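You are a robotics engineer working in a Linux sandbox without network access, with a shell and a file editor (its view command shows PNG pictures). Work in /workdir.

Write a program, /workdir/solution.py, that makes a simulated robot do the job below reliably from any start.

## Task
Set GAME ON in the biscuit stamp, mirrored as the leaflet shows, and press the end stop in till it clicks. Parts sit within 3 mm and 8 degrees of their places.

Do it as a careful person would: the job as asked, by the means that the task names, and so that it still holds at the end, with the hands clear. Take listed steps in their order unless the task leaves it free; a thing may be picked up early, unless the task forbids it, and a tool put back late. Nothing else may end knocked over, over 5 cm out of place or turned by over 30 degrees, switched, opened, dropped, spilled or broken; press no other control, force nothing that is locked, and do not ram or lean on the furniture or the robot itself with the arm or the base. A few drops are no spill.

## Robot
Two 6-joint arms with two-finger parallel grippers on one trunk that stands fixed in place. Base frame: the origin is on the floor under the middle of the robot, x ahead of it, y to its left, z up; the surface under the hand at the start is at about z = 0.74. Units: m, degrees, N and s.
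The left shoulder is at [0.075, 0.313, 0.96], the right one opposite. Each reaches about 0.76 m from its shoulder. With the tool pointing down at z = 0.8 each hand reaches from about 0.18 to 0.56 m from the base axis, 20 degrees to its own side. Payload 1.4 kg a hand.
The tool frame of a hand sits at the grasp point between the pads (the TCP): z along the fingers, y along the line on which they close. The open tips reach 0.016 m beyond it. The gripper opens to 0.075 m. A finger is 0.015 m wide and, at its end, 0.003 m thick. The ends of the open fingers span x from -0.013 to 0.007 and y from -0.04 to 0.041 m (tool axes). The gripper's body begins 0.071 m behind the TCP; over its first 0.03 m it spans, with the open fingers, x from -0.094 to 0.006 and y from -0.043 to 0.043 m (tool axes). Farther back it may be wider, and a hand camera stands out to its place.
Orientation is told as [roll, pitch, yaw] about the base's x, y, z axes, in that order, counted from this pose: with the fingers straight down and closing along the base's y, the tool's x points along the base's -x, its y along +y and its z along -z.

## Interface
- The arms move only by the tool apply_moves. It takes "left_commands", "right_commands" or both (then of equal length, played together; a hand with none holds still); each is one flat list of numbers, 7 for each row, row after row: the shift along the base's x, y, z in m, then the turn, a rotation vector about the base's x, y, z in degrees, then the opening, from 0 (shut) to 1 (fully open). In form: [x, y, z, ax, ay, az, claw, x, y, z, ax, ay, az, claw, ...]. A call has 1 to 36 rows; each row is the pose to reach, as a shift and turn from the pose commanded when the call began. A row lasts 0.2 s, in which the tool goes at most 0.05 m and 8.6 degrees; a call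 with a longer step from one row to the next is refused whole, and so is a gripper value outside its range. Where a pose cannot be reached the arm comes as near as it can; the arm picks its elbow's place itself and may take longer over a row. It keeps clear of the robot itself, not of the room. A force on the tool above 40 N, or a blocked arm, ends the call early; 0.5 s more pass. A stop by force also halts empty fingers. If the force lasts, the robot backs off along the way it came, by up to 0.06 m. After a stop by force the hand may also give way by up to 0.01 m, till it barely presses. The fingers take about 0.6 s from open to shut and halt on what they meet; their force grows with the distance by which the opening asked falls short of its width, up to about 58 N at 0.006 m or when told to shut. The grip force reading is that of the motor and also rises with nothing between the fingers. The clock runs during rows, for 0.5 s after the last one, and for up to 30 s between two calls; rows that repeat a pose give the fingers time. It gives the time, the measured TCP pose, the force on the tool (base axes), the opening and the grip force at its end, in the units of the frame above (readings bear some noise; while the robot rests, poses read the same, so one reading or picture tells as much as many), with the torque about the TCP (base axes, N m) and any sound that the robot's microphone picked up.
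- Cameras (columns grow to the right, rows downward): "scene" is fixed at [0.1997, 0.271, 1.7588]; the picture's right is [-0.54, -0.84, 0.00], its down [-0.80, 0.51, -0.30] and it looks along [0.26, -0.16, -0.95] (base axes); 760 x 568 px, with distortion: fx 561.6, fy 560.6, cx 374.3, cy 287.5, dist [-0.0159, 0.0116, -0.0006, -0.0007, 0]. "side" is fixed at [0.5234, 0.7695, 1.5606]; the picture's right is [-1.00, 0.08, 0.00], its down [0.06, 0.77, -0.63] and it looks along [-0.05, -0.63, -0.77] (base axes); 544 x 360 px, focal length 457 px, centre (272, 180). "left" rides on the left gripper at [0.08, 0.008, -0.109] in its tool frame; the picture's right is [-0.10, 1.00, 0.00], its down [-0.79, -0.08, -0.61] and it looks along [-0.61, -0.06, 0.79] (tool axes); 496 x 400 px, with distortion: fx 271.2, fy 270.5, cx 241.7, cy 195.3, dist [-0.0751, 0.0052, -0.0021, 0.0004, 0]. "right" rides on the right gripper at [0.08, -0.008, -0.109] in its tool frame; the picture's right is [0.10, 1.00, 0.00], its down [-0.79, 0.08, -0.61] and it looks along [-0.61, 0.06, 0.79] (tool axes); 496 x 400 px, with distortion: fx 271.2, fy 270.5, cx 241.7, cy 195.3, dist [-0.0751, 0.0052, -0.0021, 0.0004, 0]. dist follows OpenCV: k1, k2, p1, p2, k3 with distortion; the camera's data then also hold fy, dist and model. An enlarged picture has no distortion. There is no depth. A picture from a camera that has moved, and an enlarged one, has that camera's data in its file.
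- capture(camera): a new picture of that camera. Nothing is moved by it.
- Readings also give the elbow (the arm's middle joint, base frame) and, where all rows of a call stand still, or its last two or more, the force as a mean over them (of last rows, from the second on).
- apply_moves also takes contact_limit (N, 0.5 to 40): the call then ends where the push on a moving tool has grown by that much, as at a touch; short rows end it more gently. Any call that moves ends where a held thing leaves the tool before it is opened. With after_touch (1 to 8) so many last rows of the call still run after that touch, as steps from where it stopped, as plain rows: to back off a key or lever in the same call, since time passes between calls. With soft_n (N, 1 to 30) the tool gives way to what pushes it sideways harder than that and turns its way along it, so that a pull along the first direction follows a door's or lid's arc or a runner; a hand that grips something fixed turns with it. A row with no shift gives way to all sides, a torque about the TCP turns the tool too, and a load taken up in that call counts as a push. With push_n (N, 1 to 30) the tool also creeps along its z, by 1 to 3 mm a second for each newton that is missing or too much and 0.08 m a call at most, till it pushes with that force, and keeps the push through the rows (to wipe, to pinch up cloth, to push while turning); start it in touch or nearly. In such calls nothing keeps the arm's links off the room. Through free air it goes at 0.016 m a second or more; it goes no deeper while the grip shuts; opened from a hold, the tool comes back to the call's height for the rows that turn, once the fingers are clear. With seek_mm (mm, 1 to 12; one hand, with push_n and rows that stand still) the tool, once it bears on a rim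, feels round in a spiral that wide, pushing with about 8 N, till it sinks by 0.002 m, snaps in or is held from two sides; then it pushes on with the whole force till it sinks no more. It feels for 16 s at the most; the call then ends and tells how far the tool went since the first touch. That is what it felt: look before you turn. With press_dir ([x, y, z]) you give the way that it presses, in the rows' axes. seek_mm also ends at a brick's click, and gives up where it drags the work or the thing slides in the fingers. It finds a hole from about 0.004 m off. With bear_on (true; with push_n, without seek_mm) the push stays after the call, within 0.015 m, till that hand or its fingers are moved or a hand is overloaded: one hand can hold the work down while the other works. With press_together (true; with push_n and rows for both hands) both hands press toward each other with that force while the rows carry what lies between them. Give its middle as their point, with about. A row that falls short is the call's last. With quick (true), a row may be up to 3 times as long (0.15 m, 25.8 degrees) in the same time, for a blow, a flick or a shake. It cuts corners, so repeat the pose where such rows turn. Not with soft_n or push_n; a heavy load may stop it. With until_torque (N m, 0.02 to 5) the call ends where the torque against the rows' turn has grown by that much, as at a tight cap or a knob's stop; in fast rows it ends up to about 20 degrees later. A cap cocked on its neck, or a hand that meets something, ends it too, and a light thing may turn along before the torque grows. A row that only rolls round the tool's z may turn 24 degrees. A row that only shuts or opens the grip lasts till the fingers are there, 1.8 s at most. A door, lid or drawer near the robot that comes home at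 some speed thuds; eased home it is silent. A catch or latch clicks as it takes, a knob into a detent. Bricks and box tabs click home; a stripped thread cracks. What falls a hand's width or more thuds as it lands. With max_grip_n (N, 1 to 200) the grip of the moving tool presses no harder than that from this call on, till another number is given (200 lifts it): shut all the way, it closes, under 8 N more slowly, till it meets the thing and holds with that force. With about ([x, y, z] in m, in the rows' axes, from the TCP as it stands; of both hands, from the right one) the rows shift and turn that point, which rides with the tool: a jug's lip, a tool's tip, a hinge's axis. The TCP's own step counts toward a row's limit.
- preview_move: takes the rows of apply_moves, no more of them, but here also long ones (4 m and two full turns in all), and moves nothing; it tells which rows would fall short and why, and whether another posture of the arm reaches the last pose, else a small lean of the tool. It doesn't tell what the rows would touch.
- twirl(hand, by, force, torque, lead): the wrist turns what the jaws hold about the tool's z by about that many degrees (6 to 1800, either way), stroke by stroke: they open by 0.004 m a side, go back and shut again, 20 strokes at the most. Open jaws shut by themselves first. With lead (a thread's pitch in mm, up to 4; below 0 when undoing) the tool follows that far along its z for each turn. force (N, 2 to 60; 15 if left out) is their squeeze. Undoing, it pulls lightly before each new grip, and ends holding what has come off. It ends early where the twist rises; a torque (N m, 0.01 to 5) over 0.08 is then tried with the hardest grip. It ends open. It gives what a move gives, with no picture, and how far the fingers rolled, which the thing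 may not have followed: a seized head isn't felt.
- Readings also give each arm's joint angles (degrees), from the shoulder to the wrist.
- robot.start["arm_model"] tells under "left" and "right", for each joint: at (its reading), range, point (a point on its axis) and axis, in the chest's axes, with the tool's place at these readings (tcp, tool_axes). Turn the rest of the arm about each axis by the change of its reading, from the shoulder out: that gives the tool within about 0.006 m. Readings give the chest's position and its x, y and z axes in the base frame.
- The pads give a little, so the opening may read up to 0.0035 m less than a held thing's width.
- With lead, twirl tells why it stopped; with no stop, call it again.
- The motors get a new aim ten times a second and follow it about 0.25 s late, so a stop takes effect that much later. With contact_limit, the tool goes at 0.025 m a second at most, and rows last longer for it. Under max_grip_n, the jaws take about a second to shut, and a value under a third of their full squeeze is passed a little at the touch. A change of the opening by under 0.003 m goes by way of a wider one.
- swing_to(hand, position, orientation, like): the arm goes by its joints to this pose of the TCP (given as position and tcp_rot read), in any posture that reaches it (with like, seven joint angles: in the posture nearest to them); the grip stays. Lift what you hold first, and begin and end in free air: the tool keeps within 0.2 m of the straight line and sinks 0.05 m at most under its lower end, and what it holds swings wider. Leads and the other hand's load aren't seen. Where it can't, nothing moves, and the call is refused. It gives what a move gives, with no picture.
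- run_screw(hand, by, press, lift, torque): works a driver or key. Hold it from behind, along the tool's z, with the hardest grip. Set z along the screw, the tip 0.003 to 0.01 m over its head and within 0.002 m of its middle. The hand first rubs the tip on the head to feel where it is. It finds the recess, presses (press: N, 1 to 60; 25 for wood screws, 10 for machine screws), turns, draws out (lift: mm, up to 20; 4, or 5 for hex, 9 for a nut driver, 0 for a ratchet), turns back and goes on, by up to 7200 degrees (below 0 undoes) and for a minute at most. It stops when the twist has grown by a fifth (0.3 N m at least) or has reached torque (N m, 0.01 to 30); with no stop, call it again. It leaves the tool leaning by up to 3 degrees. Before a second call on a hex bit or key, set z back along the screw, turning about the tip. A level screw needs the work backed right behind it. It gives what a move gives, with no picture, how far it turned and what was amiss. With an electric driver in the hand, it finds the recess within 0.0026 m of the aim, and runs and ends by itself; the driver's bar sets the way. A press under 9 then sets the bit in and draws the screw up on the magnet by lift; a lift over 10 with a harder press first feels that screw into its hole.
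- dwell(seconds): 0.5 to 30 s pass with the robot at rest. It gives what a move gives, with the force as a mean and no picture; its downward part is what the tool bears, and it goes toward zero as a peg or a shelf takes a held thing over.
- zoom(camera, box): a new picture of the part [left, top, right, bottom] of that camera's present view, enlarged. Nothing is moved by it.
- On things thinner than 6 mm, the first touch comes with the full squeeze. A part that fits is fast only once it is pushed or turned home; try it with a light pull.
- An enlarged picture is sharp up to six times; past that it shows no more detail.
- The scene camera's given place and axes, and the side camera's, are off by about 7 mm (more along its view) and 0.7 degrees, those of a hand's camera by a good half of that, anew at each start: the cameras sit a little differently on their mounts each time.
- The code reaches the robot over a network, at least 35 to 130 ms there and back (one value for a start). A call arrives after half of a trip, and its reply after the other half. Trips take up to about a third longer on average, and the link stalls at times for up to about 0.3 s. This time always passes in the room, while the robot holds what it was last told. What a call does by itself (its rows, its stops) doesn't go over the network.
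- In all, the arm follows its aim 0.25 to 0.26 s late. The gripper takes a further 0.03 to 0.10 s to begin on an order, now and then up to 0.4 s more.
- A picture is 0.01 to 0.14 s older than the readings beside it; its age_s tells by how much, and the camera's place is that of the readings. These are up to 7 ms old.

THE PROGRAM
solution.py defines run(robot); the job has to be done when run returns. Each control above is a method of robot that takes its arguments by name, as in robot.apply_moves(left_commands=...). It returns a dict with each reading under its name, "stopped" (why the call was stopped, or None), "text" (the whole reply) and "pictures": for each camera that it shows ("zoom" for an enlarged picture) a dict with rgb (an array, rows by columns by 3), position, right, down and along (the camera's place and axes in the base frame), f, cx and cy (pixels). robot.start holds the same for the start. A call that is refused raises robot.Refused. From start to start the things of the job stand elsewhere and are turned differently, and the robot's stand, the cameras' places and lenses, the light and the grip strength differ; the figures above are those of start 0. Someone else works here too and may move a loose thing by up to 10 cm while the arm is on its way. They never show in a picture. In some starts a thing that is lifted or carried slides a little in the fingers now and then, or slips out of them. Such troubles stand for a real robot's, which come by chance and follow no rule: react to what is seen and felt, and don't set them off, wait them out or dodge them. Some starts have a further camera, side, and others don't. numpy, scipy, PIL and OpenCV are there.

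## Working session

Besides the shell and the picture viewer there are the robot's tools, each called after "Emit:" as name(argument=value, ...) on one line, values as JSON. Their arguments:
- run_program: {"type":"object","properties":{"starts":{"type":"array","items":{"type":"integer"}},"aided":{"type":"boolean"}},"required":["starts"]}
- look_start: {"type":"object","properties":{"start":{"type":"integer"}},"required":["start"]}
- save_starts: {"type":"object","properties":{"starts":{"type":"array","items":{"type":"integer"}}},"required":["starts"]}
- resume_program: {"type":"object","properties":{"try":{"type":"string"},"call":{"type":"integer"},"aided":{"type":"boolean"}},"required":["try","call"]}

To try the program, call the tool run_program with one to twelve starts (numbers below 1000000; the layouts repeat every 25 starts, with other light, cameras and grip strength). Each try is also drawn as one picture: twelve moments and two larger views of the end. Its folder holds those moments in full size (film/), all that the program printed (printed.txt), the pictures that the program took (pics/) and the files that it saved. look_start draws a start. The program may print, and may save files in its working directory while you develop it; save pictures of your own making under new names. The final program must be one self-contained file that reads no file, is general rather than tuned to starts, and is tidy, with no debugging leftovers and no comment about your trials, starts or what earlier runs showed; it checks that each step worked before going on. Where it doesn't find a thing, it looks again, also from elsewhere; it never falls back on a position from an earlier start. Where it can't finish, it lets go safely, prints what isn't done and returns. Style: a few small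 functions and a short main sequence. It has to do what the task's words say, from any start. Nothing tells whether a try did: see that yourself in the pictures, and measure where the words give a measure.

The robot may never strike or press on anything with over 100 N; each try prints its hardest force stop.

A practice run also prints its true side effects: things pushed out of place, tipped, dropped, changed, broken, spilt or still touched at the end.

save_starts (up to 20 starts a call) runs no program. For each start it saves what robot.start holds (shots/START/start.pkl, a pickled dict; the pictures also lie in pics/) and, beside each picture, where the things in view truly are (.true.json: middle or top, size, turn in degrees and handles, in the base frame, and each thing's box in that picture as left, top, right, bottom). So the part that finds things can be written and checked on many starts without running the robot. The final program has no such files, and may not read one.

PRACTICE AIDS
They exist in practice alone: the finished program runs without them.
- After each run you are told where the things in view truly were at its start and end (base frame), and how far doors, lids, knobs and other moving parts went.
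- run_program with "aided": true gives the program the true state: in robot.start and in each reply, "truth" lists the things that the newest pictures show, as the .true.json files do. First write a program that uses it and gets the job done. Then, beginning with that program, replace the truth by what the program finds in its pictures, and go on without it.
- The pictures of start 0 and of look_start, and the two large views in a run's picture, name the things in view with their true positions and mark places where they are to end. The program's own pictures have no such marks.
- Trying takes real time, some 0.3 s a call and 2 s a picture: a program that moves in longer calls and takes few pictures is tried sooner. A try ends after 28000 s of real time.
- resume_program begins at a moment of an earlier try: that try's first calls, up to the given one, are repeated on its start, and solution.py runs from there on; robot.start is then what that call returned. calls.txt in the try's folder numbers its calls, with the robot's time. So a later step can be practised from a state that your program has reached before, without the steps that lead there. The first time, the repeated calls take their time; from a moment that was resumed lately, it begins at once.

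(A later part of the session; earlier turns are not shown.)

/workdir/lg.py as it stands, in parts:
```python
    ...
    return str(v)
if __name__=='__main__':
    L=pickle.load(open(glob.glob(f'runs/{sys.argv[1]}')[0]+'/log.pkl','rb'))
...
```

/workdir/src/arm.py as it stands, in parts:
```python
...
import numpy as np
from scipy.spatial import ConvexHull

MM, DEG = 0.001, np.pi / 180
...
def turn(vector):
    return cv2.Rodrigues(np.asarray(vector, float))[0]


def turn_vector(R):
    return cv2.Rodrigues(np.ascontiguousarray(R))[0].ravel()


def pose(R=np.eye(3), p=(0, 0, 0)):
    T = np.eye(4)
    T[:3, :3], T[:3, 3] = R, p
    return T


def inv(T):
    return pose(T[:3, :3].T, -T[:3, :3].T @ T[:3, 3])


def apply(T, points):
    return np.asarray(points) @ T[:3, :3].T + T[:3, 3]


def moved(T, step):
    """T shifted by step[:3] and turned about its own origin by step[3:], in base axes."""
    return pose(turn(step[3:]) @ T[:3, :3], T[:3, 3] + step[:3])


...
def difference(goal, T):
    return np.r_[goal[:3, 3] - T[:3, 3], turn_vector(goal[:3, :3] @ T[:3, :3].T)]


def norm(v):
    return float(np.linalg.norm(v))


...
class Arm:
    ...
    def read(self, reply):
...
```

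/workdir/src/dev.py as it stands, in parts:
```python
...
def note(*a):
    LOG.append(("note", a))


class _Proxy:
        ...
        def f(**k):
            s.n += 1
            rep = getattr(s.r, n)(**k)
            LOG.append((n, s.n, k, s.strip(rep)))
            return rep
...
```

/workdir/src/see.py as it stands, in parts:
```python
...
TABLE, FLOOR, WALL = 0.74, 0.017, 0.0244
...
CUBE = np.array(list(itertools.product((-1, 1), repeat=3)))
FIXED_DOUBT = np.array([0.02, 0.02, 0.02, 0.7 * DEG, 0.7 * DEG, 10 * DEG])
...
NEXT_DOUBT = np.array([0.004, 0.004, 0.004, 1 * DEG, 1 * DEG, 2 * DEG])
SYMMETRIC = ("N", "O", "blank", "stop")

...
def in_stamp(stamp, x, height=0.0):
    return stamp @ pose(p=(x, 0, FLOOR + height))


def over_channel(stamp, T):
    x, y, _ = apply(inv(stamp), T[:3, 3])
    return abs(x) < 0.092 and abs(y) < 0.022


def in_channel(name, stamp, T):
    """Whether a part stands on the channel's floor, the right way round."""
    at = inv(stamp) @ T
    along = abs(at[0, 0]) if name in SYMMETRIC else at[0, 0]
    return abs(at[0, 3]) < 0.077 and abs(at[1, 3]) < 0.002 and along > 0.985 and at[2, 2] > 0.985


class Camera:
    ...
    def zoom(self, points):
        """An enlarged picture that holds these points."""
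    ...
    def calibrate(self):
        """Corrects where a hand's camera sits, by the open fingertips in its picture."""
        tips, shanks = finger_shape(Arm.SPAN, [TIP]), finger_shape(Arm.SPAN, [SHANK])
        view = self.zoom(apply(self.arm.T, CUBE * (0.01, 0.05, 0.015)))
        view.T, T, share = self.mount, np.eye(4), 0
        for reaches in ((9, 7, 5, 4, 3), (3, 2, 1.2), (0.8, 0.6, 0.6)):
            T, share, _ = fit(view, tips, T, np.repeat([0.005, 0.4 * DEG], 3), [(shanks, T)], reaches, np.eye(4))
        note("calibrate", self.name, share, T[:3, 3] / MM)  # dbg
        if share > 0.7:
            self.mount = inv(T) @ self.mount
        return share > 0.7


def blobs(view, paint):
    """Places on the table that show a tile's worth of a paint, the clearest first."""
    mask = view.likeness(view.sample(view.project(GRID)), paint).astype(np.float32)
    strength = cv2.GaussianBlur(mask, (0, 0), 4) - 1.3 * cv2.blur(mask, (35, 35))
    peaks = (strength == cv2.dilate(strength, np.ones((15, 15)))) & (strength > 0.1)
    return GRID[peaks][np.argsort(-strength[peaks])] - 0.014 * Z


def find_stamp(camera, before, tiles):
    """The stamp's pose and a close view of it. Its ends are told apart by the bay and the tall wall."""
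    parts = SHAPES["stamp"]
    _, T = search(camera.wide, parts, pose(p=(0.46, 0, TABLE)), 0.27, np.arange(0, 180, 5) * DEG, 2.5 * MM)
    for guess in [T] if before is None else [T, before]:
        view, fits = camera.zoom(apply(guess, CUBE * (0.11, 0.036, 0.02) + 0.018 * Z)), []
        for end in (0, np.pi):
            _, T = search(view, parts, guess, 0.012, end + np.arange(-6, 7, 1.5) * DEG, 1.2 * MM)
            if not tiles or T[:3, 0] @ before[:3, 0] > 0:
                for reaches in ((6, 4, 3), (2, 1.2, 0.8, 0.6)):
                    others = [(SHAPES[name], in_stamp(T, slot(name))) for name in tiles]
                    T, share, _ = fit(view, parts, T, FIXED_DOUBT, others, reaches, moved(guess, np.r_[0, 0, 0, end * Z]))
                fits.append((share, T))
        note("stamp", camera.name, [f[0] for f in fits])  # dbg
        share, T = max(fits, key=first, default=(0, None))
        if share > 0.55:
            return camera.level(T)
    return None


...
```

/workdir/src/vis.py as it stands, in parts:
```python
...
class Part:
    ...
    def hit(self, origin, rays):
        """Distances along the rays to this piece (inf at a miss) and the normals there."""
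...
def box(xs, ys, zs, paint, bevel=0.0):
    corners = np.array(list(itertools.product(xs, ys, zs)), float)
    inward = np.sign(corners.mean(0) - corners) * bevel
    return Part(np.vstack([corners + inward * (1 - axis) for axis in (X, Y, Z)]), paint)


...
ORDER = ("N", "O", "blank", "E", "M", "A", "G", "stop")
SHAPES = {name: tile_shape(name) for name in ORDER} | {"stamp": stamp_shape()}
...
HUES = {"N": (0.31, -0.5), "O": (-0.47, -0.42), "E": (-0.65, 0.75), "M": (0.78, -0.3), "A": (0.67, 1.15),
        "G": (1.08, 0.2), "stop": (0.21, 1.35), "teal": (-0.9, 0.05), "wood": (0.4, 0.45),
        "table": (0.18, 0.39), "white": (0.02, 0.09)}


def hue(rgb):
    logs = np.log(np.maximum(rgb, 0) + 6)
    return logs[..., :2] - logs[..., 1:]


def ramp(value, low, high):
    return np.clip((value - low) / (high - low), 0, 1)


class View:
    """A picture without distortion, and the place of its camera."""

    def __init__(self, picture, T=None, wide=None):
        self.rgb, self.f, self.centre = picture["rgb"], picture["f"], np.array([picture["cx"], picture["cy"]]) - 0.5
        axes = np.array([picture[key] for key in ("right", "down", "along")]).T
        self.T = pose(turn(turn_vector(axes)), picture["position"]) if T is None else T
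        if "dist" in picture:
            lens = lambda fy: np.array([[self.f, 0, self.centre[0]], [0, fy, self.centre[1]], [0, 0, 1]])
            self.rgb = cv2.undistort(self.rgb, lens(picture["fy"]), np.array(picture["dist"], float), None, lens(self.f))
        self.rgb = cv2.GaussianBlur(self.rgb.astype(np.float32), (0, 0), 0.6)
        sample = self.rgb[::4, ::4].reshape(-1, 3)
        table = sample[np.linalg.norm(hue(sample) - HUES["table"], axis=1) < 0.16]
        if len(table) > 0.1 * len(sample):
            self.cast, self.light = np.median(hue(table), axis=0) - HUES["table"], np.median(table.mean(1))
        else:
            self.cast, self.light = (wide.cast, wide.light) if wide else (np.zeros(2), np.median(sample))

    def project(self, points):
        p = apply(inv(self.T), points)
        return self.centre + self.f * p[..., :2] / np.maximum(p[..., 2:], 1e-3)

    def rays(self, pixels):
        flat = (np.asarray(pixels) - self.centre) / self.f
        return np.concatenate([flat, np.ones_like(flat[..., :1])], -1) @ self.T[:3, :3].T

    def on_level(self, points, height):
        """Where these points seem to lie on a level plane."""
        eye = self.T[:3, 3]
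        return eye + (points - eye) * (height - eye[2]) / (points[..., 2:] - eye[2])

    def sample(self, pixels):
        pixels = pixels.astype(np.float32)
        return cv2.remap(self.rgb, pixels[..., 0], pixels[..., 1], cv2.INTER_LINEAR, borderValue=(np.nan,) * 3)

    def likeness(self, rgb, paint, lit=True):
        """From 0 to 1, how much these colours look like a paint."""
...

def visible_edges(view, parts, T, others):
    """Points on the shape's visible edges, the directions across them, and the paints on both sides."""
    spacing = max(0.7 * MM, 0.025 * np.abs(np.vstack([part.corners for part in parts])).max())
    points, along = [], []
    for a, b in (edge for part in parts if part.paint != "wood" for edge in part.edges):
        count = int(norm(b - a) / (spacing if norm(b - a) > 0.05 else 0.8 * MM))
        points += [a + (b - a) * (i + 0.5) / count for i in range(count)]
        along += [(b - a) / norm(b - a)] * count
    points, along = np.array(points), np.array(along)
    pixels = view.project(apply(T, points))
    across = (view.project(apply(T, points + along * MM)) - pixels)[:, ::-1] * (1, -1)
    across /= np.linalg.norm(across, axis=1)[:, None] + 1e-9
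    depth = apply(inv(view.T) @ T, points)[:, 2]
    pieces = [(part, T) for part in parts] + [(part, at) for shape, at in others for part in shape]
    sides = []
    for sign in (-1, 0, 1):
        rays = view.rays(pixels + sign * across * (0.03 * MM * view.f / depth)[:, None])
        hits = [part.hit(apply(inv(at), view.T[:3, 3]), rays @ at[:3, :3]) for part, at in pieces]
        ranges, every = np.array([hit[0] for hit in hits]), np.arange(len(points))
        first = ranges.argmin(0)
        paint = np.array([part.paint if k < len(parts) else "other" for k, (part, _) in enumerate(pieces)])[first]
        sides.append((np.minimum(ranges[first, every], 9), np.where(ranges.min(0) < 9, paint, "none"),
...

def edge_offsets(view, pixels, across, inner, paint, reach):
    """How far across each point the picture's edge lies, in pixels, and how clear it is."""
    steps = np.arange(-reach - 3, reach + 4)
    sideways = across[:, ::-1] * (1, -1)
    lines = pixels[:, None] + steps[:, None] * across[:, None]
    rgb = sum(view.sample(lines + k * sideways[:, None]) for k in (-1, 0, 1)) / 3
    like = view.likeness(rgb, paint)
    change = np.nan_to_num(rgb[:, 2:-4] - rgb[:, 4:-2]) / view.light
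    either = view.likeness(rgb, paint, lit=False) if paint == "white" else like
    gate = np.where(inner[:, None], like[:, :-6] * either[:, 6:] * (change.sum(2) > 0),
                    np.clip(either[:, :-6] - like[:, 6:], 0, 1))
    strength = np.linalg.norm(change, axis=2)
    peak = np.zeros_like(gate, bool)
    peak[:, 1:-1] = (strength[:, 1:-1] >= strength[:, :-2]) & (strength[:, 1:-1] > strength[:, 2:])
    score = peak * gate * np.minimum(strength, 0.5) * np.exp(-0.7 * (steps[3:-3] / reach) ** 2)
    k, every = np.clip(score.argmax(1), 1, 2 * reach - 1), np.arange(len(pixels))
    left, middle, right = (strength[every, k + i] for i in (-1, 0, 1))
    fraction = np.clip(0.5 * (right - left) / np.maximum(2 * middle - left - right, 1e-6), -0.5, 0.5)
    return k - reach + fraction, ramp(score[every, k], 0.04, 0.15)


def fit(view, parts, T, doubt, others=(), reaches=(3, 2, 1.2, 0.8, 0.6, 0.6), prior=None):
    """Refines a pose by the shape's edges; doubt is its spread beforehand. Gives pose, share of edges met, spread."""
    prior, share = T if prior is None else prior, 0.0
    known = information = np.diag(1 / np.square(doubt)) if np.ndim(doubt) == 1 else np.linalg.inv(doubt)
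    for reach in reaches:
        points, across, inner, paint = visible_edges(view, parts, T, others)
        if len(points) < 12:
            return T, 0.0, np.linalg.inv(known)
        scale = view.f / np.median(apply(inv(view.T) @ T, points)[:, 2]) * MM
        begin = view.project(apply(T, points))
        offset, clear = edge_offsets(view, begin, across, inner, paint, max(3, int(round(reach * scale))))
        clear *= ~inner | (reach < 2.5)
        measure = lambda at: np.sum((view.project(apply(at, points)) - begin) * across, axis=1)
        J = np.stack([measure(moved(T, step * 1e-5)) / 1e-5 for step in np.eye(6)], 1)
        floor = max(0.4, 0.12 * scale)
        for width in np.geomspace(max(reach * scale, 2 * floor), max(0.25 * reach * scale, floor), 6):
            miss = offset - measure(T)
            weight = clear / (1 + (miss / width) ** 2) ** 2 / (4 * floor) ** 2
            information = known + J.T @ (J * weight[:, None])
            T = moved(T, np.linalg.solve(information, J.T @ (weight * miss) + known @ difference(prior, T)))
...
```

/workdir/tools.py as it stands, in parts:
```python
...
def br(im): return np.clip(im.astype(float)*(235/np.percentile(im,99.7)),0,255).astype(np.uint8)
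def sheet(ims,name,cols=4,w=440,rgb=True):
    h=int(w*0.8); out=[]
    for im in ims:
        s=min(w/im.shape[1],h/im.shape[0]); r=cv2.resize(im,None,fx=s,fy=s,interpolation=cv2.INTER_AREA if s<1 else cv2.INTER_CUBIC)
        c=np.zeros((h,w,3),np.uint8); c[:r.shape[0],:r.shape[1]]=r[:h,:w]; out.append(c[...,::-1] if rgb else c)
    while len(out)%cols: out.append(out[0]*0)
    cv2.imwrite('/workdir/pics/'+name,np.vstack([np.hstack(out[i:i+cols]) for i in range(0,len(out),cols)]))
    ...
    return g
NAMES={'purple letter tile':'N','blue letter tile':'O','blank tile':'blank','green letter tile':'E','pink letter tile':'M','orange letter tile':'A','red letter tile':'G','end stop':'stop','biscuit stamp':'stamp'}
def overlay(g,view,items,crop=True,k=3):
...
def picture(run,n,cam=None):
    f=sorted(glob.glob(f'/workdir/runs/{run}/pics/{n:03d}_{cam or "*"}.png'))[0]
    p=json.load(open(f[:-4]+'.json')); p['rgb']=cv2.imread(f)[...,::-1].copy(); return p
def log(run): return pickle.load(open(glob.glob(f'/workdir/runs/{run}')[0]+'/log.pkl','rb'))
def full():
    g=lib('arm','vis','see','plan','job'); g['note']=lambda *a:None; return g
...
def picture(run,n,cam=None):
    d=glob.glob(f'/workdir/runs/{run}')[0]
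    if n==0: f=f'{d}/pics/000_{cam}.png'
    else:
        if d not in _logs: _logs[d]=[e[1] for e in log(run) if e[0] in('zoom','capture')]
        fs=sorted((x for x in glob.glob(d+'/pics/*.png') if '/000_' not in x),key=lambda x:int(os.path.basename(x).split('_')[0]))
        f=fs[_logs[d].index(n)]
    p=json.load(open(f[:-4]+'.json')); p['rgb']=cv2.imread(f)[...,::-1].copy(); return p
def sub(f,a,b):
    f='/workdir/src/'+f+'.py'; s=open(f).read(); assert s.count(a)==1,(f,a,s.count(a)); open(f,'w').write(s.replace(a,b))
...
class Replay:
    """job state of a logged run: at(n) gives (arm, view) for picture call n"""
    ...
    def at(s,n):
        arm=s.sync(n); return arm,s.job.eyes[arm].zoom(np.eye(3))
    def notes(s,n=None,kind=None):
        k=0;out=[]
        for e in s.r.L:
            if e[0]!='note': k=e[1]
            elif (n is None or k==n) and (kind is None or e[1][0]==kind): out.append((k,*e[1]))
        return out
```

View /workdir/pics/a.png

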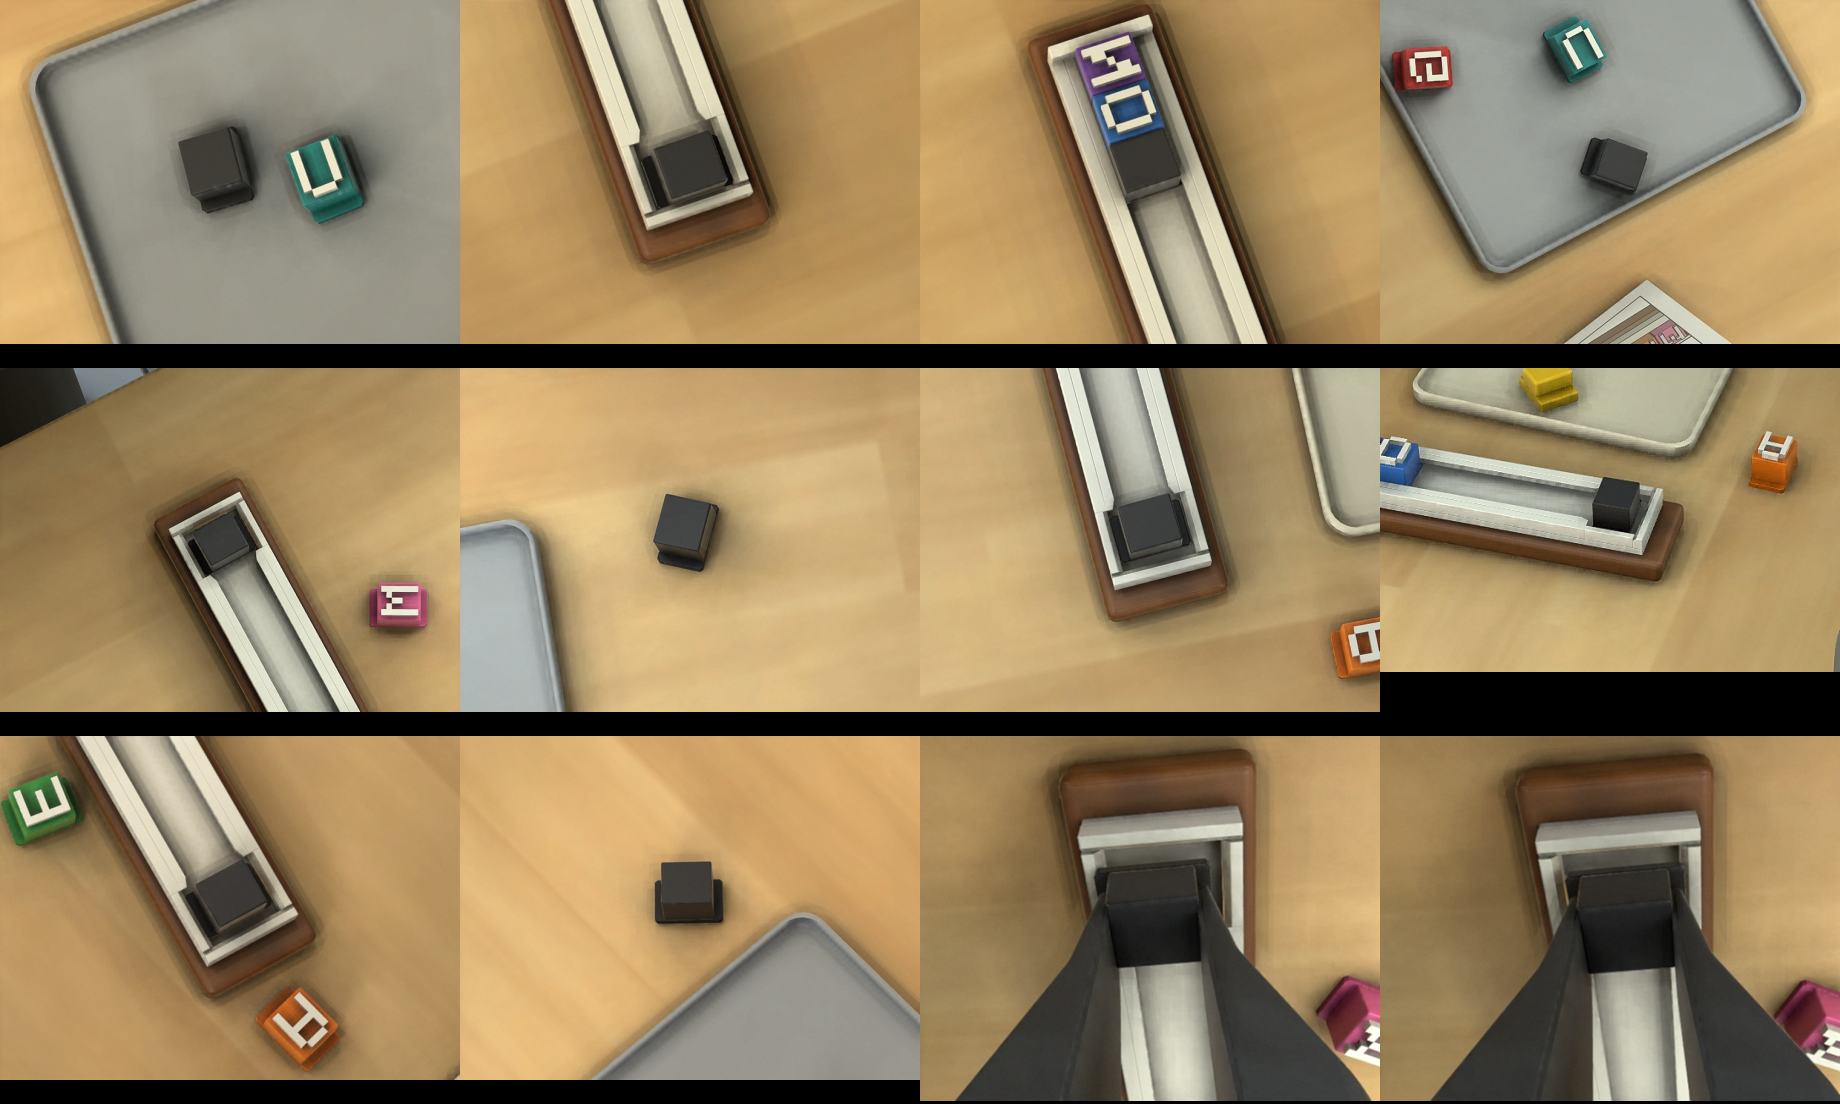

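```bash
cd /workdir && python3 - <<'EOF'
from tools import *
g=full(); MM=g['MM']
def faces(view,name,T,others):
    # sample colours on the tile's visible faces
    pts=g['apply'](T,g['CUBE']*(0.012,0.016,0.012)+(0,0,0.01)); uv=view.project(pts); lo,hi=uv.min(0).astype(int),uv.max(0).astype(int)
    P=np.stack(np.meshgrid(np.arange(lo[0],hi[0]),np.arange(lo[1],hi[1])),-1).astype(float); sh=P.shape[:2]
    rays=view.rays(P.reshape(-1,2)); pieces=[(p,T) for p in g['SHAPES'][name]]+[(p,at) for s,at in others for p in s]
    H=[p.hit(g['apply'](g['inv'](at),view.T[:3,3]),rays@at[:3,:3]) for p,at in pieces]
    r=np.array([h[0] for h in H]); k=r.argmin(0); n=np.array([h[1] for h in H])[k,np.arange(len(k))]
    lab=np.array([p.paint for p,_ in pieces])[k]; lab=np.where(r.min(0)<9,lab,'none')
    rgb=view.sample(P).reshape(-1,3)
    for paint in (name,'letter'):
        for nm,m in (('top',n[:,2]>0.9),('side',n[:,2]<0.3)):
            M=cv2.erode(((lab==paint)&m).reshape(sh).astype(np.uint8),np.ones((3,3))).ravel()>0
            if M.sum()>5:
                c=rgb[M]; print('  ',paint,nm,M.sum(),'shade',np.nanpercentile(c.mean(1)/view.light,[10,50,90]),'hue',np.nanmedian(g['hue'](c)-view.cast,0),'like',np.mean(view.likeness(c,paint,False)).round(2))
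for run in ('010_start30','010_start26','010_start32'):
    R=Replay(g,run); seen=set()
    for x in R.notes(None,'see_held'):
        if x[2] in seen and x[0] not in(233,): continue
        if run!='010_start30' and x[2]!='blank': continue
        seen.add(x[2]); arm,view=R.at(x[0]); print(run,x[0],x[2],'light',view.light.round(),view.cast)
        faces(view,x[2],arm.T@x[4],[(g['finger_shape'](arm.gap),arm.T)])
EOF
```

```text
010_start30 23 N light 77.0 [0.   0.01]
   N top 323 shade [0.25 0.38 0.62] hue [ 0.21 -0.4 ] like 0.96
   N side 1739 shade [0.67 0.69 0.72] hue [ 0.33 -0.59] like 1.0
   letter top 226 shade [0.64 0.76 0.85] hue [-0.01  0.08] like 1.0
   letter side 372 shade [0.18 0.87 0.96] hue [-0.01  0.04] like 1.0
010_start30 80 O light 82.0 [0.   0.03]
   O top 966 shade [0.22 0.35 0.53] hue [-0.35 -0.35] like 0.96
   O side 2153 shade [0.7  0.71 0.73] hue [-0.57 -0.47] like 1.0
   letter top 487 shade [0.42 0.65 0.87] hue [-0.02  0.07] like 1.0
   letter side 432 shade [0.26 0.53 1.15] hue [-0.05  0.01] like 1.0
010_start30 145 blank light 77.0 [0.   0.04]
   blank top 1401 shade [0.13 0.19 0.25] hue [0.   0.05] like 1.0
   blank side 945 shade [0.24 0.31 0.37] hue [0.07 0.1 ] like 1.0
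010_start30 270 E light 78.0 [0.   0.02]
   E top 1353 shade [0.17 0.28 0.45] hue [-0.55  0.55] like 0.97
   E side 1825 shade [0.51 0.52 0.54] hue [-0.72  0.77] like 1.0
   letter top 862 shade [0.44 0.83 0.99] hue [-0.01  0.09] like 1.0
   letter side 244 shade [1.02 1.07 1.11] hue [-0.05  0.09] like 1.0
010_start30 330 M light 79.0 [0.   0.03]
   M top 124 shade [0.5  0.74 0.86] hue [ 0.62 -0.19] like 0.99
   M side 1705 shade [0.91 0.95 1.  ] hue [ 0.73 -0.32] like 1.0
   letter top 12 shade [0.76 0.79 0.95] hue [-0.02  0.06] like 1.0
   letter side 243 shade [0.31 0.69 0.79] hue [0.01 0.02] like 0.98
010_start30 397 A light 79.0 [-0. -0.]
   A top 558 shade [0.19 0.27 0.41] hue [0.57 0.74] like 0.56
   A side 946 shade [0.3  0.44 0.49] hue [0.68 1.28] like 0.98
   letter top 311 shade [0.38 0.47 0.67] hue [0.03 0.13] like 1.0
   letter side 139 shade [0.15 0.44 0.73] hue [0.11 0.21] like 0.62
010_start26 187 blank light 66.0 [-0.   -0.01]
   blank top 553 shade [0.16 0.29 0.34] hue [-0.01  0.08] like 1.0
   blank side 886 shade [0.25 0.35 0.38] hue [0.03 0.07] like 1.0
010_start26 233 blank light 64.0 [ 0.   -0.02]
   blank top 6264 shade [0.16 0.23 0.36] hue [-0.01  0.05] like 1.0
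   blank side 3062 shade [0.33 0.37 0.39] hue [0.05 0.11] like 0.99
010_start32 150 blank light 71.0 [-0.04 -0.02]
   blank top 427 shade [0.16 0.29 0.33] hue [0.01 0.1 ] like 1.0
   blank side 852 shade [0.23 0.34 0.37] hue [0.04 0.1 ] like 1.0
```

```bash
cd /workdir && rm -rf src_old && cp -r src src_old && python3 - <<'EOF'
s=open('src/vis.py').read()
head=s[:s.index('def hue(rgb):')]
new='''def hue(rgb):
    """The ratios of red to green and of green to blue, for colours measured against the table's brightness."""
    logs = np.log(np.maximum(rgb, 0) + 0.04)
    return logs[..., :2] - logs[..., 1:]


def ramp(value, low, high):
    return np.clip((value - low) / (high - low), 0, 1)


def fill(image, pixels, value):
    cv2.fillConvexPoly(image, cv2.convexHull((pixels * 16).astype(np.int32)), value, shift=4)


class View:
    """A picture without distortion, scaled to the table's brightness, and the place of its camera."""

    def __init__(self, picture, T=None, wide=None):
        rgb, self.f, self.centre = picture["rgb"], picture["f"], np.array([picture["cx"], picture["cy"]]) - 0.5
        axes = np.array([picture[key] for key in ("right", "down", "along")]).T
        self.T = pose(turn(turn_vector(axes)), picture["position"]) if T is None else T
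        if "dist" in picture:
            lens = lambda fy: np.array([[self.f, 0, self.centre[0]], [0, fy, self.centre[1]], [0, 0, 1]])
            rgb = cv2.undistort(rgb, lens(picture["fy"]), np.array(picture["dist"], float), None, lens(self.f))
        rgb = cv2.GaussianBlur(rgb.astype(np.float32), (0, 0), 0.6)
        sample = rgb[::4, ::4].reshape(-1, 3)
        tints = hue(sample / max(np.percentile(sample, 70), 1)) - HUES["table"]
        table = np.linalg.norm(tints, axis=1) < 0.16
        if table.mean() > 0.1:
            self.cast, self.light = np.median(tints[table], axis=0), np.median(sample[table].mean(1))
        else:
            self.cast, self.light = (wide.cast, wide.light) if wide else (np.zeros(2), max(np.median(sample), 1))
        self.rgb = rgb / np.float32(self.light)

    def project(self, points):
        p = apply(inv(self.T), points)
        return self.centre + self.f * p[..., :2] / np.maximum(p[..., 2:], 0.02)

    def rays(self, pixels):
        flat = (np.asarray(pixels) - self.centre) / self.f
        return np.concatenate([flat, np.ones_like(flat[..., :1])], -1) @ self.T[:3, :3].T

    def on_level(self, points, height):
        """Where these points seem to lie on a level plane."""
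        eye = self.T[:3, 3]
        return eye + (points - eye) * (height - eye[2]) / np.minimum(points[..., 2:] - eye[2], -MM)

    def sample(self, pixels, hidden=()):
        """The colours at these pixels; nan outside the picture and behind the hidden shapes."""
        rgb, pixels = self.rgb.copy() if hidden else self.rgb, pixels.astype(np.float32)
        for part, T in placed(hidden):
            fill(rgb, self.project(apply(T, part.corners)), (np.nan,) * 3)
        return cv2.remap(rgb, pixels[..., 0], pixels[..., 1], cv2.INTER_LINEAR, borderValue=(np.nan,) * 3)

    def likeness(self, rgb, paint, lit=True):
        """From 0 to 1, how much these colours look like a paint."""
        shade, tint = rgb.mean(-1), hue(rgb) - self.cast
        if paint in DARK:
            return np.nan_to_num(ramp(shade, 0.68, 0.36) * ramp(np.linalg.norm(tint - (0.05, 0.1), axis=-1), 0.5, 0.35))
        paint = "white" if paint == "letter" else paint
        away = {}
        for name, value in HUES.items():
            strength = np.clip(tint @ value / np.dot(value, value), 0.7 if name in ORDER else 1, 1.15)
            away[name] = np.linalg.norm(tint - strength[..., None] * value, axis=-1)
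        lead = away.pop(paint) - np.min(list(away.values()), axis=0)
        bright = ramp(shade, 0.45, 0.7) if paint == "white" and lit else 1
        return np.nan_to_num(ramp(lead, 0.08, -0.08) * bright)


# ---------------------------------------------------------------- fitting shapes to pictures

def placed(shapes):
    return [(part, T) for parts, T in shapes for part in parts]


def search(view, parts, T, radius, yaws, grain, riders=(), hidden=()):
    """The best match near T of a shape and of what rides on it, by painted areas as seen on a level plane."""
    pieces = [(part.paint, apply(at, part.corners)) for part, at in placed([(parts, pose()), *riders])]
    corners = np.vstack([part.corners for part in parts])
    size, level = np.linalg.norm(corners[:, :2], axis=1).max(), T[2, 3] + 0.7 * corners[:, 2].max()
    slant = norm((view.T[:3, 3] - T[:3, 3])[:2]) / (view.T[2, 3] - level)
    half, slack = int((size + 0.006 + 0.016 * min(abs(slant), 3)) / grain), int(radius / grain)
    steps = np.arange(-half - slack, half + slack + 1) * grain
    grid = np.stack([*np.meshgrid(T[0, 3] + steps, T[1, 3] + steps), np.full((len(steps),) * 2, level)], -1)
    rgb = view.sample(view.project(grid), hidden)
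    paints = list(dict.fromkeys(paint for paint, _ in pieces))
    masks = [view.likeness(rgb, paint).astype(np.float32) for paint in paints]
    weights = np.array([1 if any(part.paint == paint for part in parts) else 0.5 for paint in paints])
    shown = np.isfinite(rgb[..., 0]).astype(np.float32)

    def mean_over(mask, area):
        total = lambda image: cv2.matchTemplate(image, area.astype(np.float32), cv2.TM_CCORR)
        return total(mask) / np.maximum(area.sum() if shown.all() else total(shown), 0.4 * area.sum() + 1)

    best = (-np.inf, T)
    for yaw in yaws:
        turned = moved(T, np.r_[0, 0, 0, yaw * Z])
        drawn, score = np.zeros((2 * half + 1,) * 2, np.uint8), 0
        for paint, points in pieces:
            fill(drawn, (view.on_level(apply(turned, points), level) - T[:3, 3])[:, :2] / grain + half, paints.index(paint) + 1)
        for k, mask in enumerate(masks):
            inside = drawn == k + 1
            near = cv2.distanceTransform((~inside).astype(np.uint8), cv2.DIST_L2, 3) * grain < 0.002 + 0.06 * size
            outside = near & ~inside & ((drawn > 1 + ("wood" in paints)) if paints[k] == "letter" and riders else
                                        (drawn > 0) if paints[k] == "letter" else True)
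            score = score + (mean_over(mask, inside) - mean_over(mask, outside)) * weights[k] / weights.sum()
        _, top, _, at = cv2.minMaxLoc(score.astype(np.float32))
        if top > best[0]:
            best = (top, moved(turned, np.r_[(np.array(at) - slack) * grain, 0, 0, 0, 0]))
    return best


'''
a=s.index('def visible_edges'); b=s.index('def edge_offsets')
mid=s[a:b].replace("pieces = [(part, T) for part in parts] + [(part, at) for shape, at in others for part in shape]","pieces = placed([(parts, T), *others])")
tail='''def edge_offsets(view, pixels, across, inner, paint, reach):
    """How far across each point the picture's edge lies, in pixels, and how clear it is."""
    steps = np.arange(-reach - 3, reach + 4)
    sideways = across[:, ::-1] * (1, -1)
    lines = pixels[:, None] + steps[:, None] * across[:, None]
    rgb = sum(view.sample(lines + k * sideways[:, None]) for k in (-1, 0, 1)) / 3
    like, shade = view.likeness(rgb, paint), np.nan_to_num(rgb.mean(2))
    change = np.nan_to_num(rgb[:, 2:-4] - rgb[:, 4:-2])
    if paint in DARK:
        gate = ramp(like[:, :-6], 0, 0.6) * ramp(shade[:, 6:] / (shade[:, :-6] + 0.02), 1.1, 1.5) * ramp(shade[:, 6:], 0.34, 0.46)
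    else:
        either = view.likeness(rgb, paint, lit=False) if paint == "white" else like
        gate = np.where(inner[:, None], like[:, :-6] * either[:, 6:] * (change.sum(2) > 0),
                        np.clip(either[:, :-6] - like[:, 6:], 0, 1))
    strength = np.linalg.norm(change, axis=2)
    peak = np.zeros_like(gate, bool)
    peak[:, 1:-1] = (strength[:, 1:-1] >= strength[:, :-2]) & (strength[:, 1:-1] > strength[:, 2:])
    contrast = np.minimum(strength / (0.2 + 0.8 * shade[:, 3:-3]), 0.5)
    score = peak * gate * contrast * np.exp(-0.7 * (steps[3:-3] / reach) ** 2)
    k, every = np.clip(score.argmax(1), 1, 2 * reach - 1), np.arange(len(pixels))
    left, middle, right = (strength[every, k + i] for i in (-1, 0, 1))
    fraction = np.clip(0.5 * (right - left) / np.maximum(2 * middle - left - right, 1e-6), -0.5, 0.5)
    return k - reach + fraction, ramp(score[every, k], 0.04, 0.15)


def fit(view, parts, T, doubt, others=(), reaches=(3, 2, 1.2, 0.8, 0.6), prior=None):
    """Refines a pose by the shape's edges; doubt is its spread beforehand, reaches are how far to look, in mm.
    Gives the share of the edges met, taken for the direction in which it is worst, and the pose."""
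    prior = T if prior is None else prior
    known = np.diag(1 / np.square(doubt)) if np.ndim(doubt) == 1 else np.linalg.inv(doubt)
    for reach in reaches:
        points, across, inner, paint = visible_edges(view, parts, T, others)
        if len(points) < 12:
            return 0.0, prior
        scale = view.f / np.median(apply(inv(view.T) @ T, points)[:, 2]) * MM
        begin = view.project(apply(T, points))
        offset, clear = edge_offsets(view, begin, across, inner, paint, max(3, int(round(reach * scale))))
        clear *= ~inner | (reach < 2.5)
        measure = lambda at: np.sum((view.project(apply(at, points)) - begin) * across, axis=1)
        J = np.stack([measure(moved(T, step * 1e-5)) / 1e-5 for step in np.eye(6)], 1)
        floor = max(0.4, 0.12 * scale)
        for width in np.geomspace(max(reach * scale, 2 * floor), max(0.25 * reach * scale, floor), 6):
            miss = offset - measure(T)
            weight = clear / (1 + (miss / width) ** 2) ** 2 / (4 * floor) ** 2
            information = known + J.T @ (J * weight[:, None])
            T = moved(T, np.linalg.solve(information, J.T @ (weight * miss) + known @ difference(prior, T)))
    met = (np.abs(offset - measure(T)) < 3 * floor) & (clear > 0.2)
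    ways = J[:, :2] / (np.linalg.norm(J[:, :2], axis=1)[:, None] + 1e-9)
    shares = eigvalsh(ways.T @ (ways * met[:, None]) + 4 * met.mean() * np.eye(2), ways.T @ ways + 4 * np.eye(2))
    return shares[0], T
'''
head=head.replace('''"table": (0.18, 0.39), "white": (0.02, 0.09)}
''','''"table": (0.18, 0.39), "white": (0.02, 0.09)}
DARK = ("blank", "finger")
''')
open('src/vis.py','w').write(head+new+mid+tail)
from tools import *
sub('arm','from scipy.spatial','from scipy.linalg import eigvalsh\nfrom scipy.spatial')
sub('see','T, share, _ = fit(view, tips','share, T = fit(view, tips')
EOF
grep -n "fit(" src/see.py src/job.py
```

```text
src/see.py:73:            share, T = fit(view, tips, T, np.repeat([0.005, 0.4 * DEG], 3), [(shanks, T)], reaches, np.eye(4))
src/see.py:99:                    T, share, _ = fit(view, parts, T, FIXED_DOUBT, others, reaches, moved(guess, np.r_[0, 0, 0, end * Z]))
src/see.py:117:        T, share, _ = fit(view, parts, T, FIXED_DOUBT * (1, 1, 0.05 if guess is higher else 0.2, 1, 1, 1), others)
src/job.py:106:        T, share, _ = fit(view, SHAPES[name], T, FIRST_DOUBT if radius > 0.02 else NEXT_DOUBT, others, (5, 3, 2, 1.2, 0.8, 0.6))
src/job.py:124:            T, share, _ = fit(view, SHAPES["stamp"], T, FIRST_DOUBT if radius else NEXT_DOUBT, others, reaches, prior)
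src/job.py:135:        T, share, _ = fit(view, SHAPES[name], arm.T @ inv(self.grasp.T), doubt, others, (5, 4, 3, 2, 1.2, 0.8, 0.6))
```

```bash
cd /workdir && python3 - <<'EOF'
from tools import *
sub('vis','''            outside = near & ~inside & ((drawn > 1 + ("wood" in paints)) if paints[k] == "letter" and riders else
                                        (drawn > 0) if paints[k] == "letter" else True)
''','''            outside = (drawn > 0 if paints[k] == "letter" else near) & ~inside
''')
s=open('src/see.py').read()
s=s[:s.index('def find_stamp')]+'''def loaded(stamp, tiles):
    """The shapes of the tiles in the stamp; tiles tells where along it each one stands."""
    return [(SHAPES[name], in_stamp(stamp, x)) for name, x in tiles.items()]


def track_stamp(view, guess, radius, yaws, doubt, tiles, hidden=()):
    """The best fit of the stamp within a radius and some turns of a guess."""
    def refine(T, *stages):
        prior = T
        for reaches in stages:
            share, T = fit(view, SHAPES["stamp"], T, doubt, [*loaded(T, tiles), *hidden], reaches, prior)
        return share, T

    best = refine(guess, (3, 2, 1.2, 0.8, 0.6))
    if best[0] < 0.75:
        riders = [([box((-10, 10), (-11, 11), (7, 19), name)], in_stamp(pose(), x)) for name, x in tiles.items()]
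        _, T = search(view, SHAPES["stamp"], guess, radius, yaws, 1.5 * MM, riders, hidden)
        for x in (0, -7, 7, -14, 14):
            if best[0] < 0.7:
                best = max(best, refine(T @ pose(p=x * MM * X), (7, 5, 4, 3), (2, 1.2, 0.8, 0.6)), key=first)
    return best


def find_stamp(camera, before, tiles):
    """The stamp's pose, or None. Its ends are told apart by the bay and the tall wall."""
    def look(guess, ends):
        view = camera.zoom(apply(guess, CUBE * (0.11, 0.036, 0.02) + 0.018 * Z))
        fits = [track_stamp(view, guess @ pose(turn(end * Z)), 0.012, np.arange(-6, 7, 1.5) * DEG, FIXED_DOUBT, tiles) for end in ends]
        note("stamp", camera.name, [f[0] for f in fits])  # dbg
        return max(fits, key=first)

    share, T = (0, None) if before is None else look(before, [0])
    if share < 0.65:
        _, guess = search(camera.wide, SHAPES["stamp"], pose(p=(0.46, 0, TABLE)), 0.27, np.arange(0, 180, 5) * DEG, 2.5 * MM)
        ends = [0, np.pi] if not tiles else [np.pi * (guess[:3, 0] @ before[:3, 0] < 0)]
        share, T = max((share, T), look(guess, ends), key=first)
    return camera.level(T) if share > 0.45 else None


def match_tile(view, name, guess, doubt, others, favoured):
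    """How well a tile standing near a guess matches a view, and its pose. Each quarter turn is tried."""
    parts, matches = SHAPES[name], []
    top, found = search(view, parts, guess, 0.012, np.arange(0, 360, 7.5) * DEG, 0.6 * MM)
    for quarter in range(2 if name in SYMMETRIC else 4):
        score, T = search(view, parts, found, 0.006, (90 * quarter + np.arange(-8, 9, 4)) * DEG, 0.6 * MM)
        if score > top - 0.25:
            share, T = fit(view, parts, T, doubt, others)
            matches.append((score + share + 0.3 * favoured(T), T))
    return max(matches, key=first, default=(0, guess))


def find_tile(camera, name, stamp, tiles, last):
    """A tile's pose, on the table or in the stamp, or None. It is looked for first where it was left."""
    others = [(SHAPES["stamp"], stamp), *loaded(stamp, {other: x for other, x in tiles.items() if other != name})]
    guesses = [] if last is None else [last]
    for place in blobs(camera.wide, name)[:5]:
        higher = pose(stamp[:3, :3], camera.wide.on_level(place + 0.014 * Z, stamp[2, 3] + 0.031) - 0.014 * Z)
        guess = higher if over_channel(stamp, higher) else pose(p=place)
        guesses += [guess] * (last is None or norm((guess - last)[:2, 3]) > 0.008)
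    best = (0.8, None)
    for guess in guesses:
        doubt = FIXED_DOUBT * (1, 1, 0.05 if over_channel(stamp, guess) else 0.2, 1, 1, 1)
        match = match_tile(camera.zoom(apply(guess, CUBE * 0.03)), name, guess, doubt, others, lambda T: in_channel(name, stamp, T))
        note("tile", camera.name, name, *match)  # dbg
        best = max(best, match, key=first)
        if best[0] > 1.25:
            break
    return best[1]
'''
open('src/see.py','w').write(s)
EOF
cat > b1.py <<'EOF'
# benchmark: fixed-camera tile and stamp finding on logged zooms
from tools import *
import sys
from multiprocessing import Pool
g=full(); MM,DEG=g['MM'],g['DEG']; pose,turn,Z,inv,apply=[g[k] for k in('pose','turn','Z','inv','apply')]
def job(run):
    R=Replay(g,run); out=[]; L={e[1]:e for e in R.r.L if e[0] in('zoom','capture')}
    sv=R.notes(None,'survey')
    for x in R.notes(None,'tile'):
        n,cam,name=x[0],x[2],x[3]; s=[v for v in sv if v[0]>=n]
        if not s or cam!='scene' and n%2: continue
        stamp=s[0][3]; tr=[t for t in L[n][3].get('truth',[]) if NAMES.get(t['name'])==name]
        view=g['View'](picture(run,n)); T0=x[-1]
        # undo the camera's levelling by matching the stamp's height
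        st=[t for k in L if k<=n for t in L[k][3].get('truth',[]) if t['name']=='biscuit stamp'][-1]
        if not tr: continue
        tr=tr[0]; real=np.linalg.norm(T0[:2,3]-tr['centre'][:2])<0.03
        k=[e for e in R.notes(None,'stamp') if e[0]<=n and e[2]==cam][-1][0]
        done={o:g['slot'](o) for o in g['ORDER'][:g['ORDER'].index(name)]}
        if s[0][0]==n and real:
            sv_=g['View'](picture(run,k)); sh,stamp=g['track_stamp'](sv_,stamp,0.02,np.arange(-6,7,1.5)*DEG,g['FIXED_DOUBT'],done)
            T0=T0.copy(); T0[:3,3]=view.on_level(T0[:3,3],T0[2,3]+stamp[2,3]-0.74)
        else: sh=-1
        inch=g['over_channel'](stamp,T0)
        sc,T=g['match_tile'](view,name,pose(np.eye(3),T0[:3,3]+(0.003,-0.002,0)),g['FIXED_DOUBT']*(1,1,0.05 if inch else .2,1,1,1),[(g['SHAPES']['stamp'],stamp)]+g['loaded'](stamp,done),lambda T:g['in_channel'](name,stamp,T))
        per=180 if name in g['SYMMETRIC'] else 360
        dy=(np.arctan2(T[1,0],T[0,0])/DEG-tr['yaw']+per/2)%per-per/2
        rel=apply(inv(stamp),T[:3,3])[:2]; trel=(turn(-st['yaw']*DEG*Z)@(np.array(tr['centre'])-st['centre']))[:2]
        out.append((run[-7:],n,cam,name,real,inch,round(sh,2),round(sc,2),round(dy,1),((rel-trel)/MM).round(1) if inch and sh>0 else ''))
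    return out
if __name__=='__main__':
    res=sum(Pool(4).map(job,sys.argv[1:]),[]); seen=set()
    for r in res:
        key=(r[0],r[2],r[3],r[4],r[5],round(r[7],1))
        if key in seen: continue
        seen.add(key)
        if not r[4] and r[7]>0.8 or r[4] and (r[7]<1.4 or abs(r[8])>3 or 0<r[6]<0.7 or r[3]=='blank'): print(*r)
    print(len(res))
EOF
nproc; time python3 b1.py 010_start25 010_start26 010_start30 010_start32
```

```text
2
start25 11 scene N True False 0.58 1.77 0.4 
start25 43 scene N True True 0.66 1.78 0.3 [0.2 0.7]
start25 71 scene N True True 0.49 1.63 -0.4 [-0.5 -0.5]
start25 74 scene O True False 0.61 1.54 -0.1 
start25 103 scene O True True 0.68 1.7 0.1 [0.1 0.6]
start25 128 scene O True True 0.6 1.55 -0.2 [-0.6 -0.3]
start25 131 scene blank True False 0.59 1.79 -0.1 
start25 204 scene blank True False 0.59 1.34 0.6 
start25 212 scene blank True False 0.58 1.58 -0.1 
start25 309 scene blank True True 0.85 1.09 -89.7 [3.6 3.8]
start26 11 scene N True False 0.66 1.7 -0.6 
start26 46 scene N True True 0.66 1.9 0.1 [ 0.5 -0.3]
start26 73 scene N True True 0.62 1.62 0.5 [147.9   1.5]
start26 91 scene N True True 0.62 1.83 -0.1 [146.2   1.5]
start26 112 scene O True False 0.67 1.57 0.2 
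start26 144 scene O True True 0.68 1.92 -0.0 [ 0.3 -0.4]
start26 168 scene O True True 0.65 1.82 -0.4 [-0.6  0.5]
start26 171 scene blank True False 0.65 1.18 -0.8 
start26 202 scene blank True False 0.65 1.37 -0.3 
start26 247 scene blank True False 0.65 1.65 -0.4 
start26 282 scene blank True True -1 1.45 -1.5 
start30 65 scene N True True 0.67 1.87 -0.0 [-0.2 -0.5]
start30 121 scene O True True 0.67 1.72 0.0 [-0.2 -0.3]
start30 124 scene blank True False -1 1.21 0.7 
start30 130 side blank True False 0.9 1.89 0.4 
start30 171 scene blank True False 0.69 1.35 0.5 
start30 203 scene blank True True 0.69 1.41 0.2 [0.3 0.9]
start30 229 scene blank True True 0.67 1.66 -1.6 [-5.6  1. ]
start30 232 scene E True False 0.68 1.68 0.6 
start30 286 scene E True True 0.68 2.12 0.5 [0.2 0.7]
start30 308 scene E True True 0.64 1.9 0.0 [-0.   0.3]
start30 311 scene M True False 0.66 1.7 0.8 
start30 361 scene M True True 0.66 2.08 0.6 [0.1 0.1]
start30 380 scene M True True 0.62 1.7 0.3 [-0.4  0.5]
start30 383 scene A True False 0.65 1.59 0.1 
start30 450 scene A True True 0.64 1.88 0.2 [ 0.5 -0.6]
start30 476 scene A True True 0.64 1.79 0.1 [ 0.  -0.4]
start30 502 side A True True 0.77 1.38 0.1 [-0.6  0.5]
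start32 134 scene O True True 0.66 1.91 -0.0 [-0.9 -0.3]
start32 138 scene blank True False 0.69 1.6 -0.3 
start32 207 scene blank False False -1 1.08 -80.3 
start32 212 side blank True True 0.76 1.94 0.7 [0.2 1.3]
start32 223 scene blank True True 0.69 1.45 0.1 [0.8 0.4]
141
real	6m44.641s
user	11m36.395s
sys	0m4.140s
```

```bash
cd /workdir && cat >> tools.py <<'EOF'
def metpic(g,view,parts,T,others,k=4,crop=None):
    P,ac,inner,paint=g['visible_edges'](view,parts,T,others); MM=0.001
    scale=view.f/np.median(g['apply'](g['inv'](view.T)@T,P)[:,2])*MM; b=view.project(g['apply'](T,P))
    off,clear=g['edge_offsets'](view,b,ac,inner,paint,max(3,int(round(0.6*scale)))); met=(np.abs(off)<3*max(.4,.12*scale))&(clear>.2)
    im=cv2.resize(br(view.rgb),None,fx=k,fy=k,interpolation=cv2.INTER_CUBIC); uv=(b+.5)*k-.5
    for (u,v),m,c in zip(uv,met,clear): cv2.circle(im,(int(round(u)),int(round(v))),2,(0,200,0) if m else (255,0,0) if c<=.2 else (0,0,255),-1)
    a=uv if crop is None else (view.project(g['apply'](T,crop))+.5)*k
    lo=np.maximum(a.min(0)-30,0).astype(int); hi=(a.max(0)+30).astype(int); return im[lo[1]:hi[1],lo[0]:hi[0]]
EOF
python3 - <<'EOF'
from tools import *
import time
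g=full(); MM,DEG=g['MM'],g['DEG']; ims=[]
for run,n in (('010_start25',73),('010_start30',310),('010_start26',170)):
    R=Replay(g,run); st=[x for x in R.notes(None,'survey') if x[0]>=n][0]
    view=g['View'](picture(run,n)); done={o:g['slot'](o) for o in g['ORDER'][:g['ORDER'].index(st[2])]}
    t=time.time(); sh,T=g['track_stamp'](view,st[3],0.02,np.arange(-6,7,1.5)*DEG,g['FIXED_DOUBT'],done); print(sh,time.time()-t)
    for x in (-0.075,0.072): ims.append(metpic(g,view,g['SHAPES']['stamp'],T,g['loaded'](T,done),5,g['CUBE']*(0.022,0.024,0.01)+(x,0,0.022)))
sheet(ims,'a.png',3,620)
EOF
```

```text
0.6105937391367898 6.102766275405884
0.6649747299005149 10.257069110870361
0.6472681790811363 8.146236181259155
```

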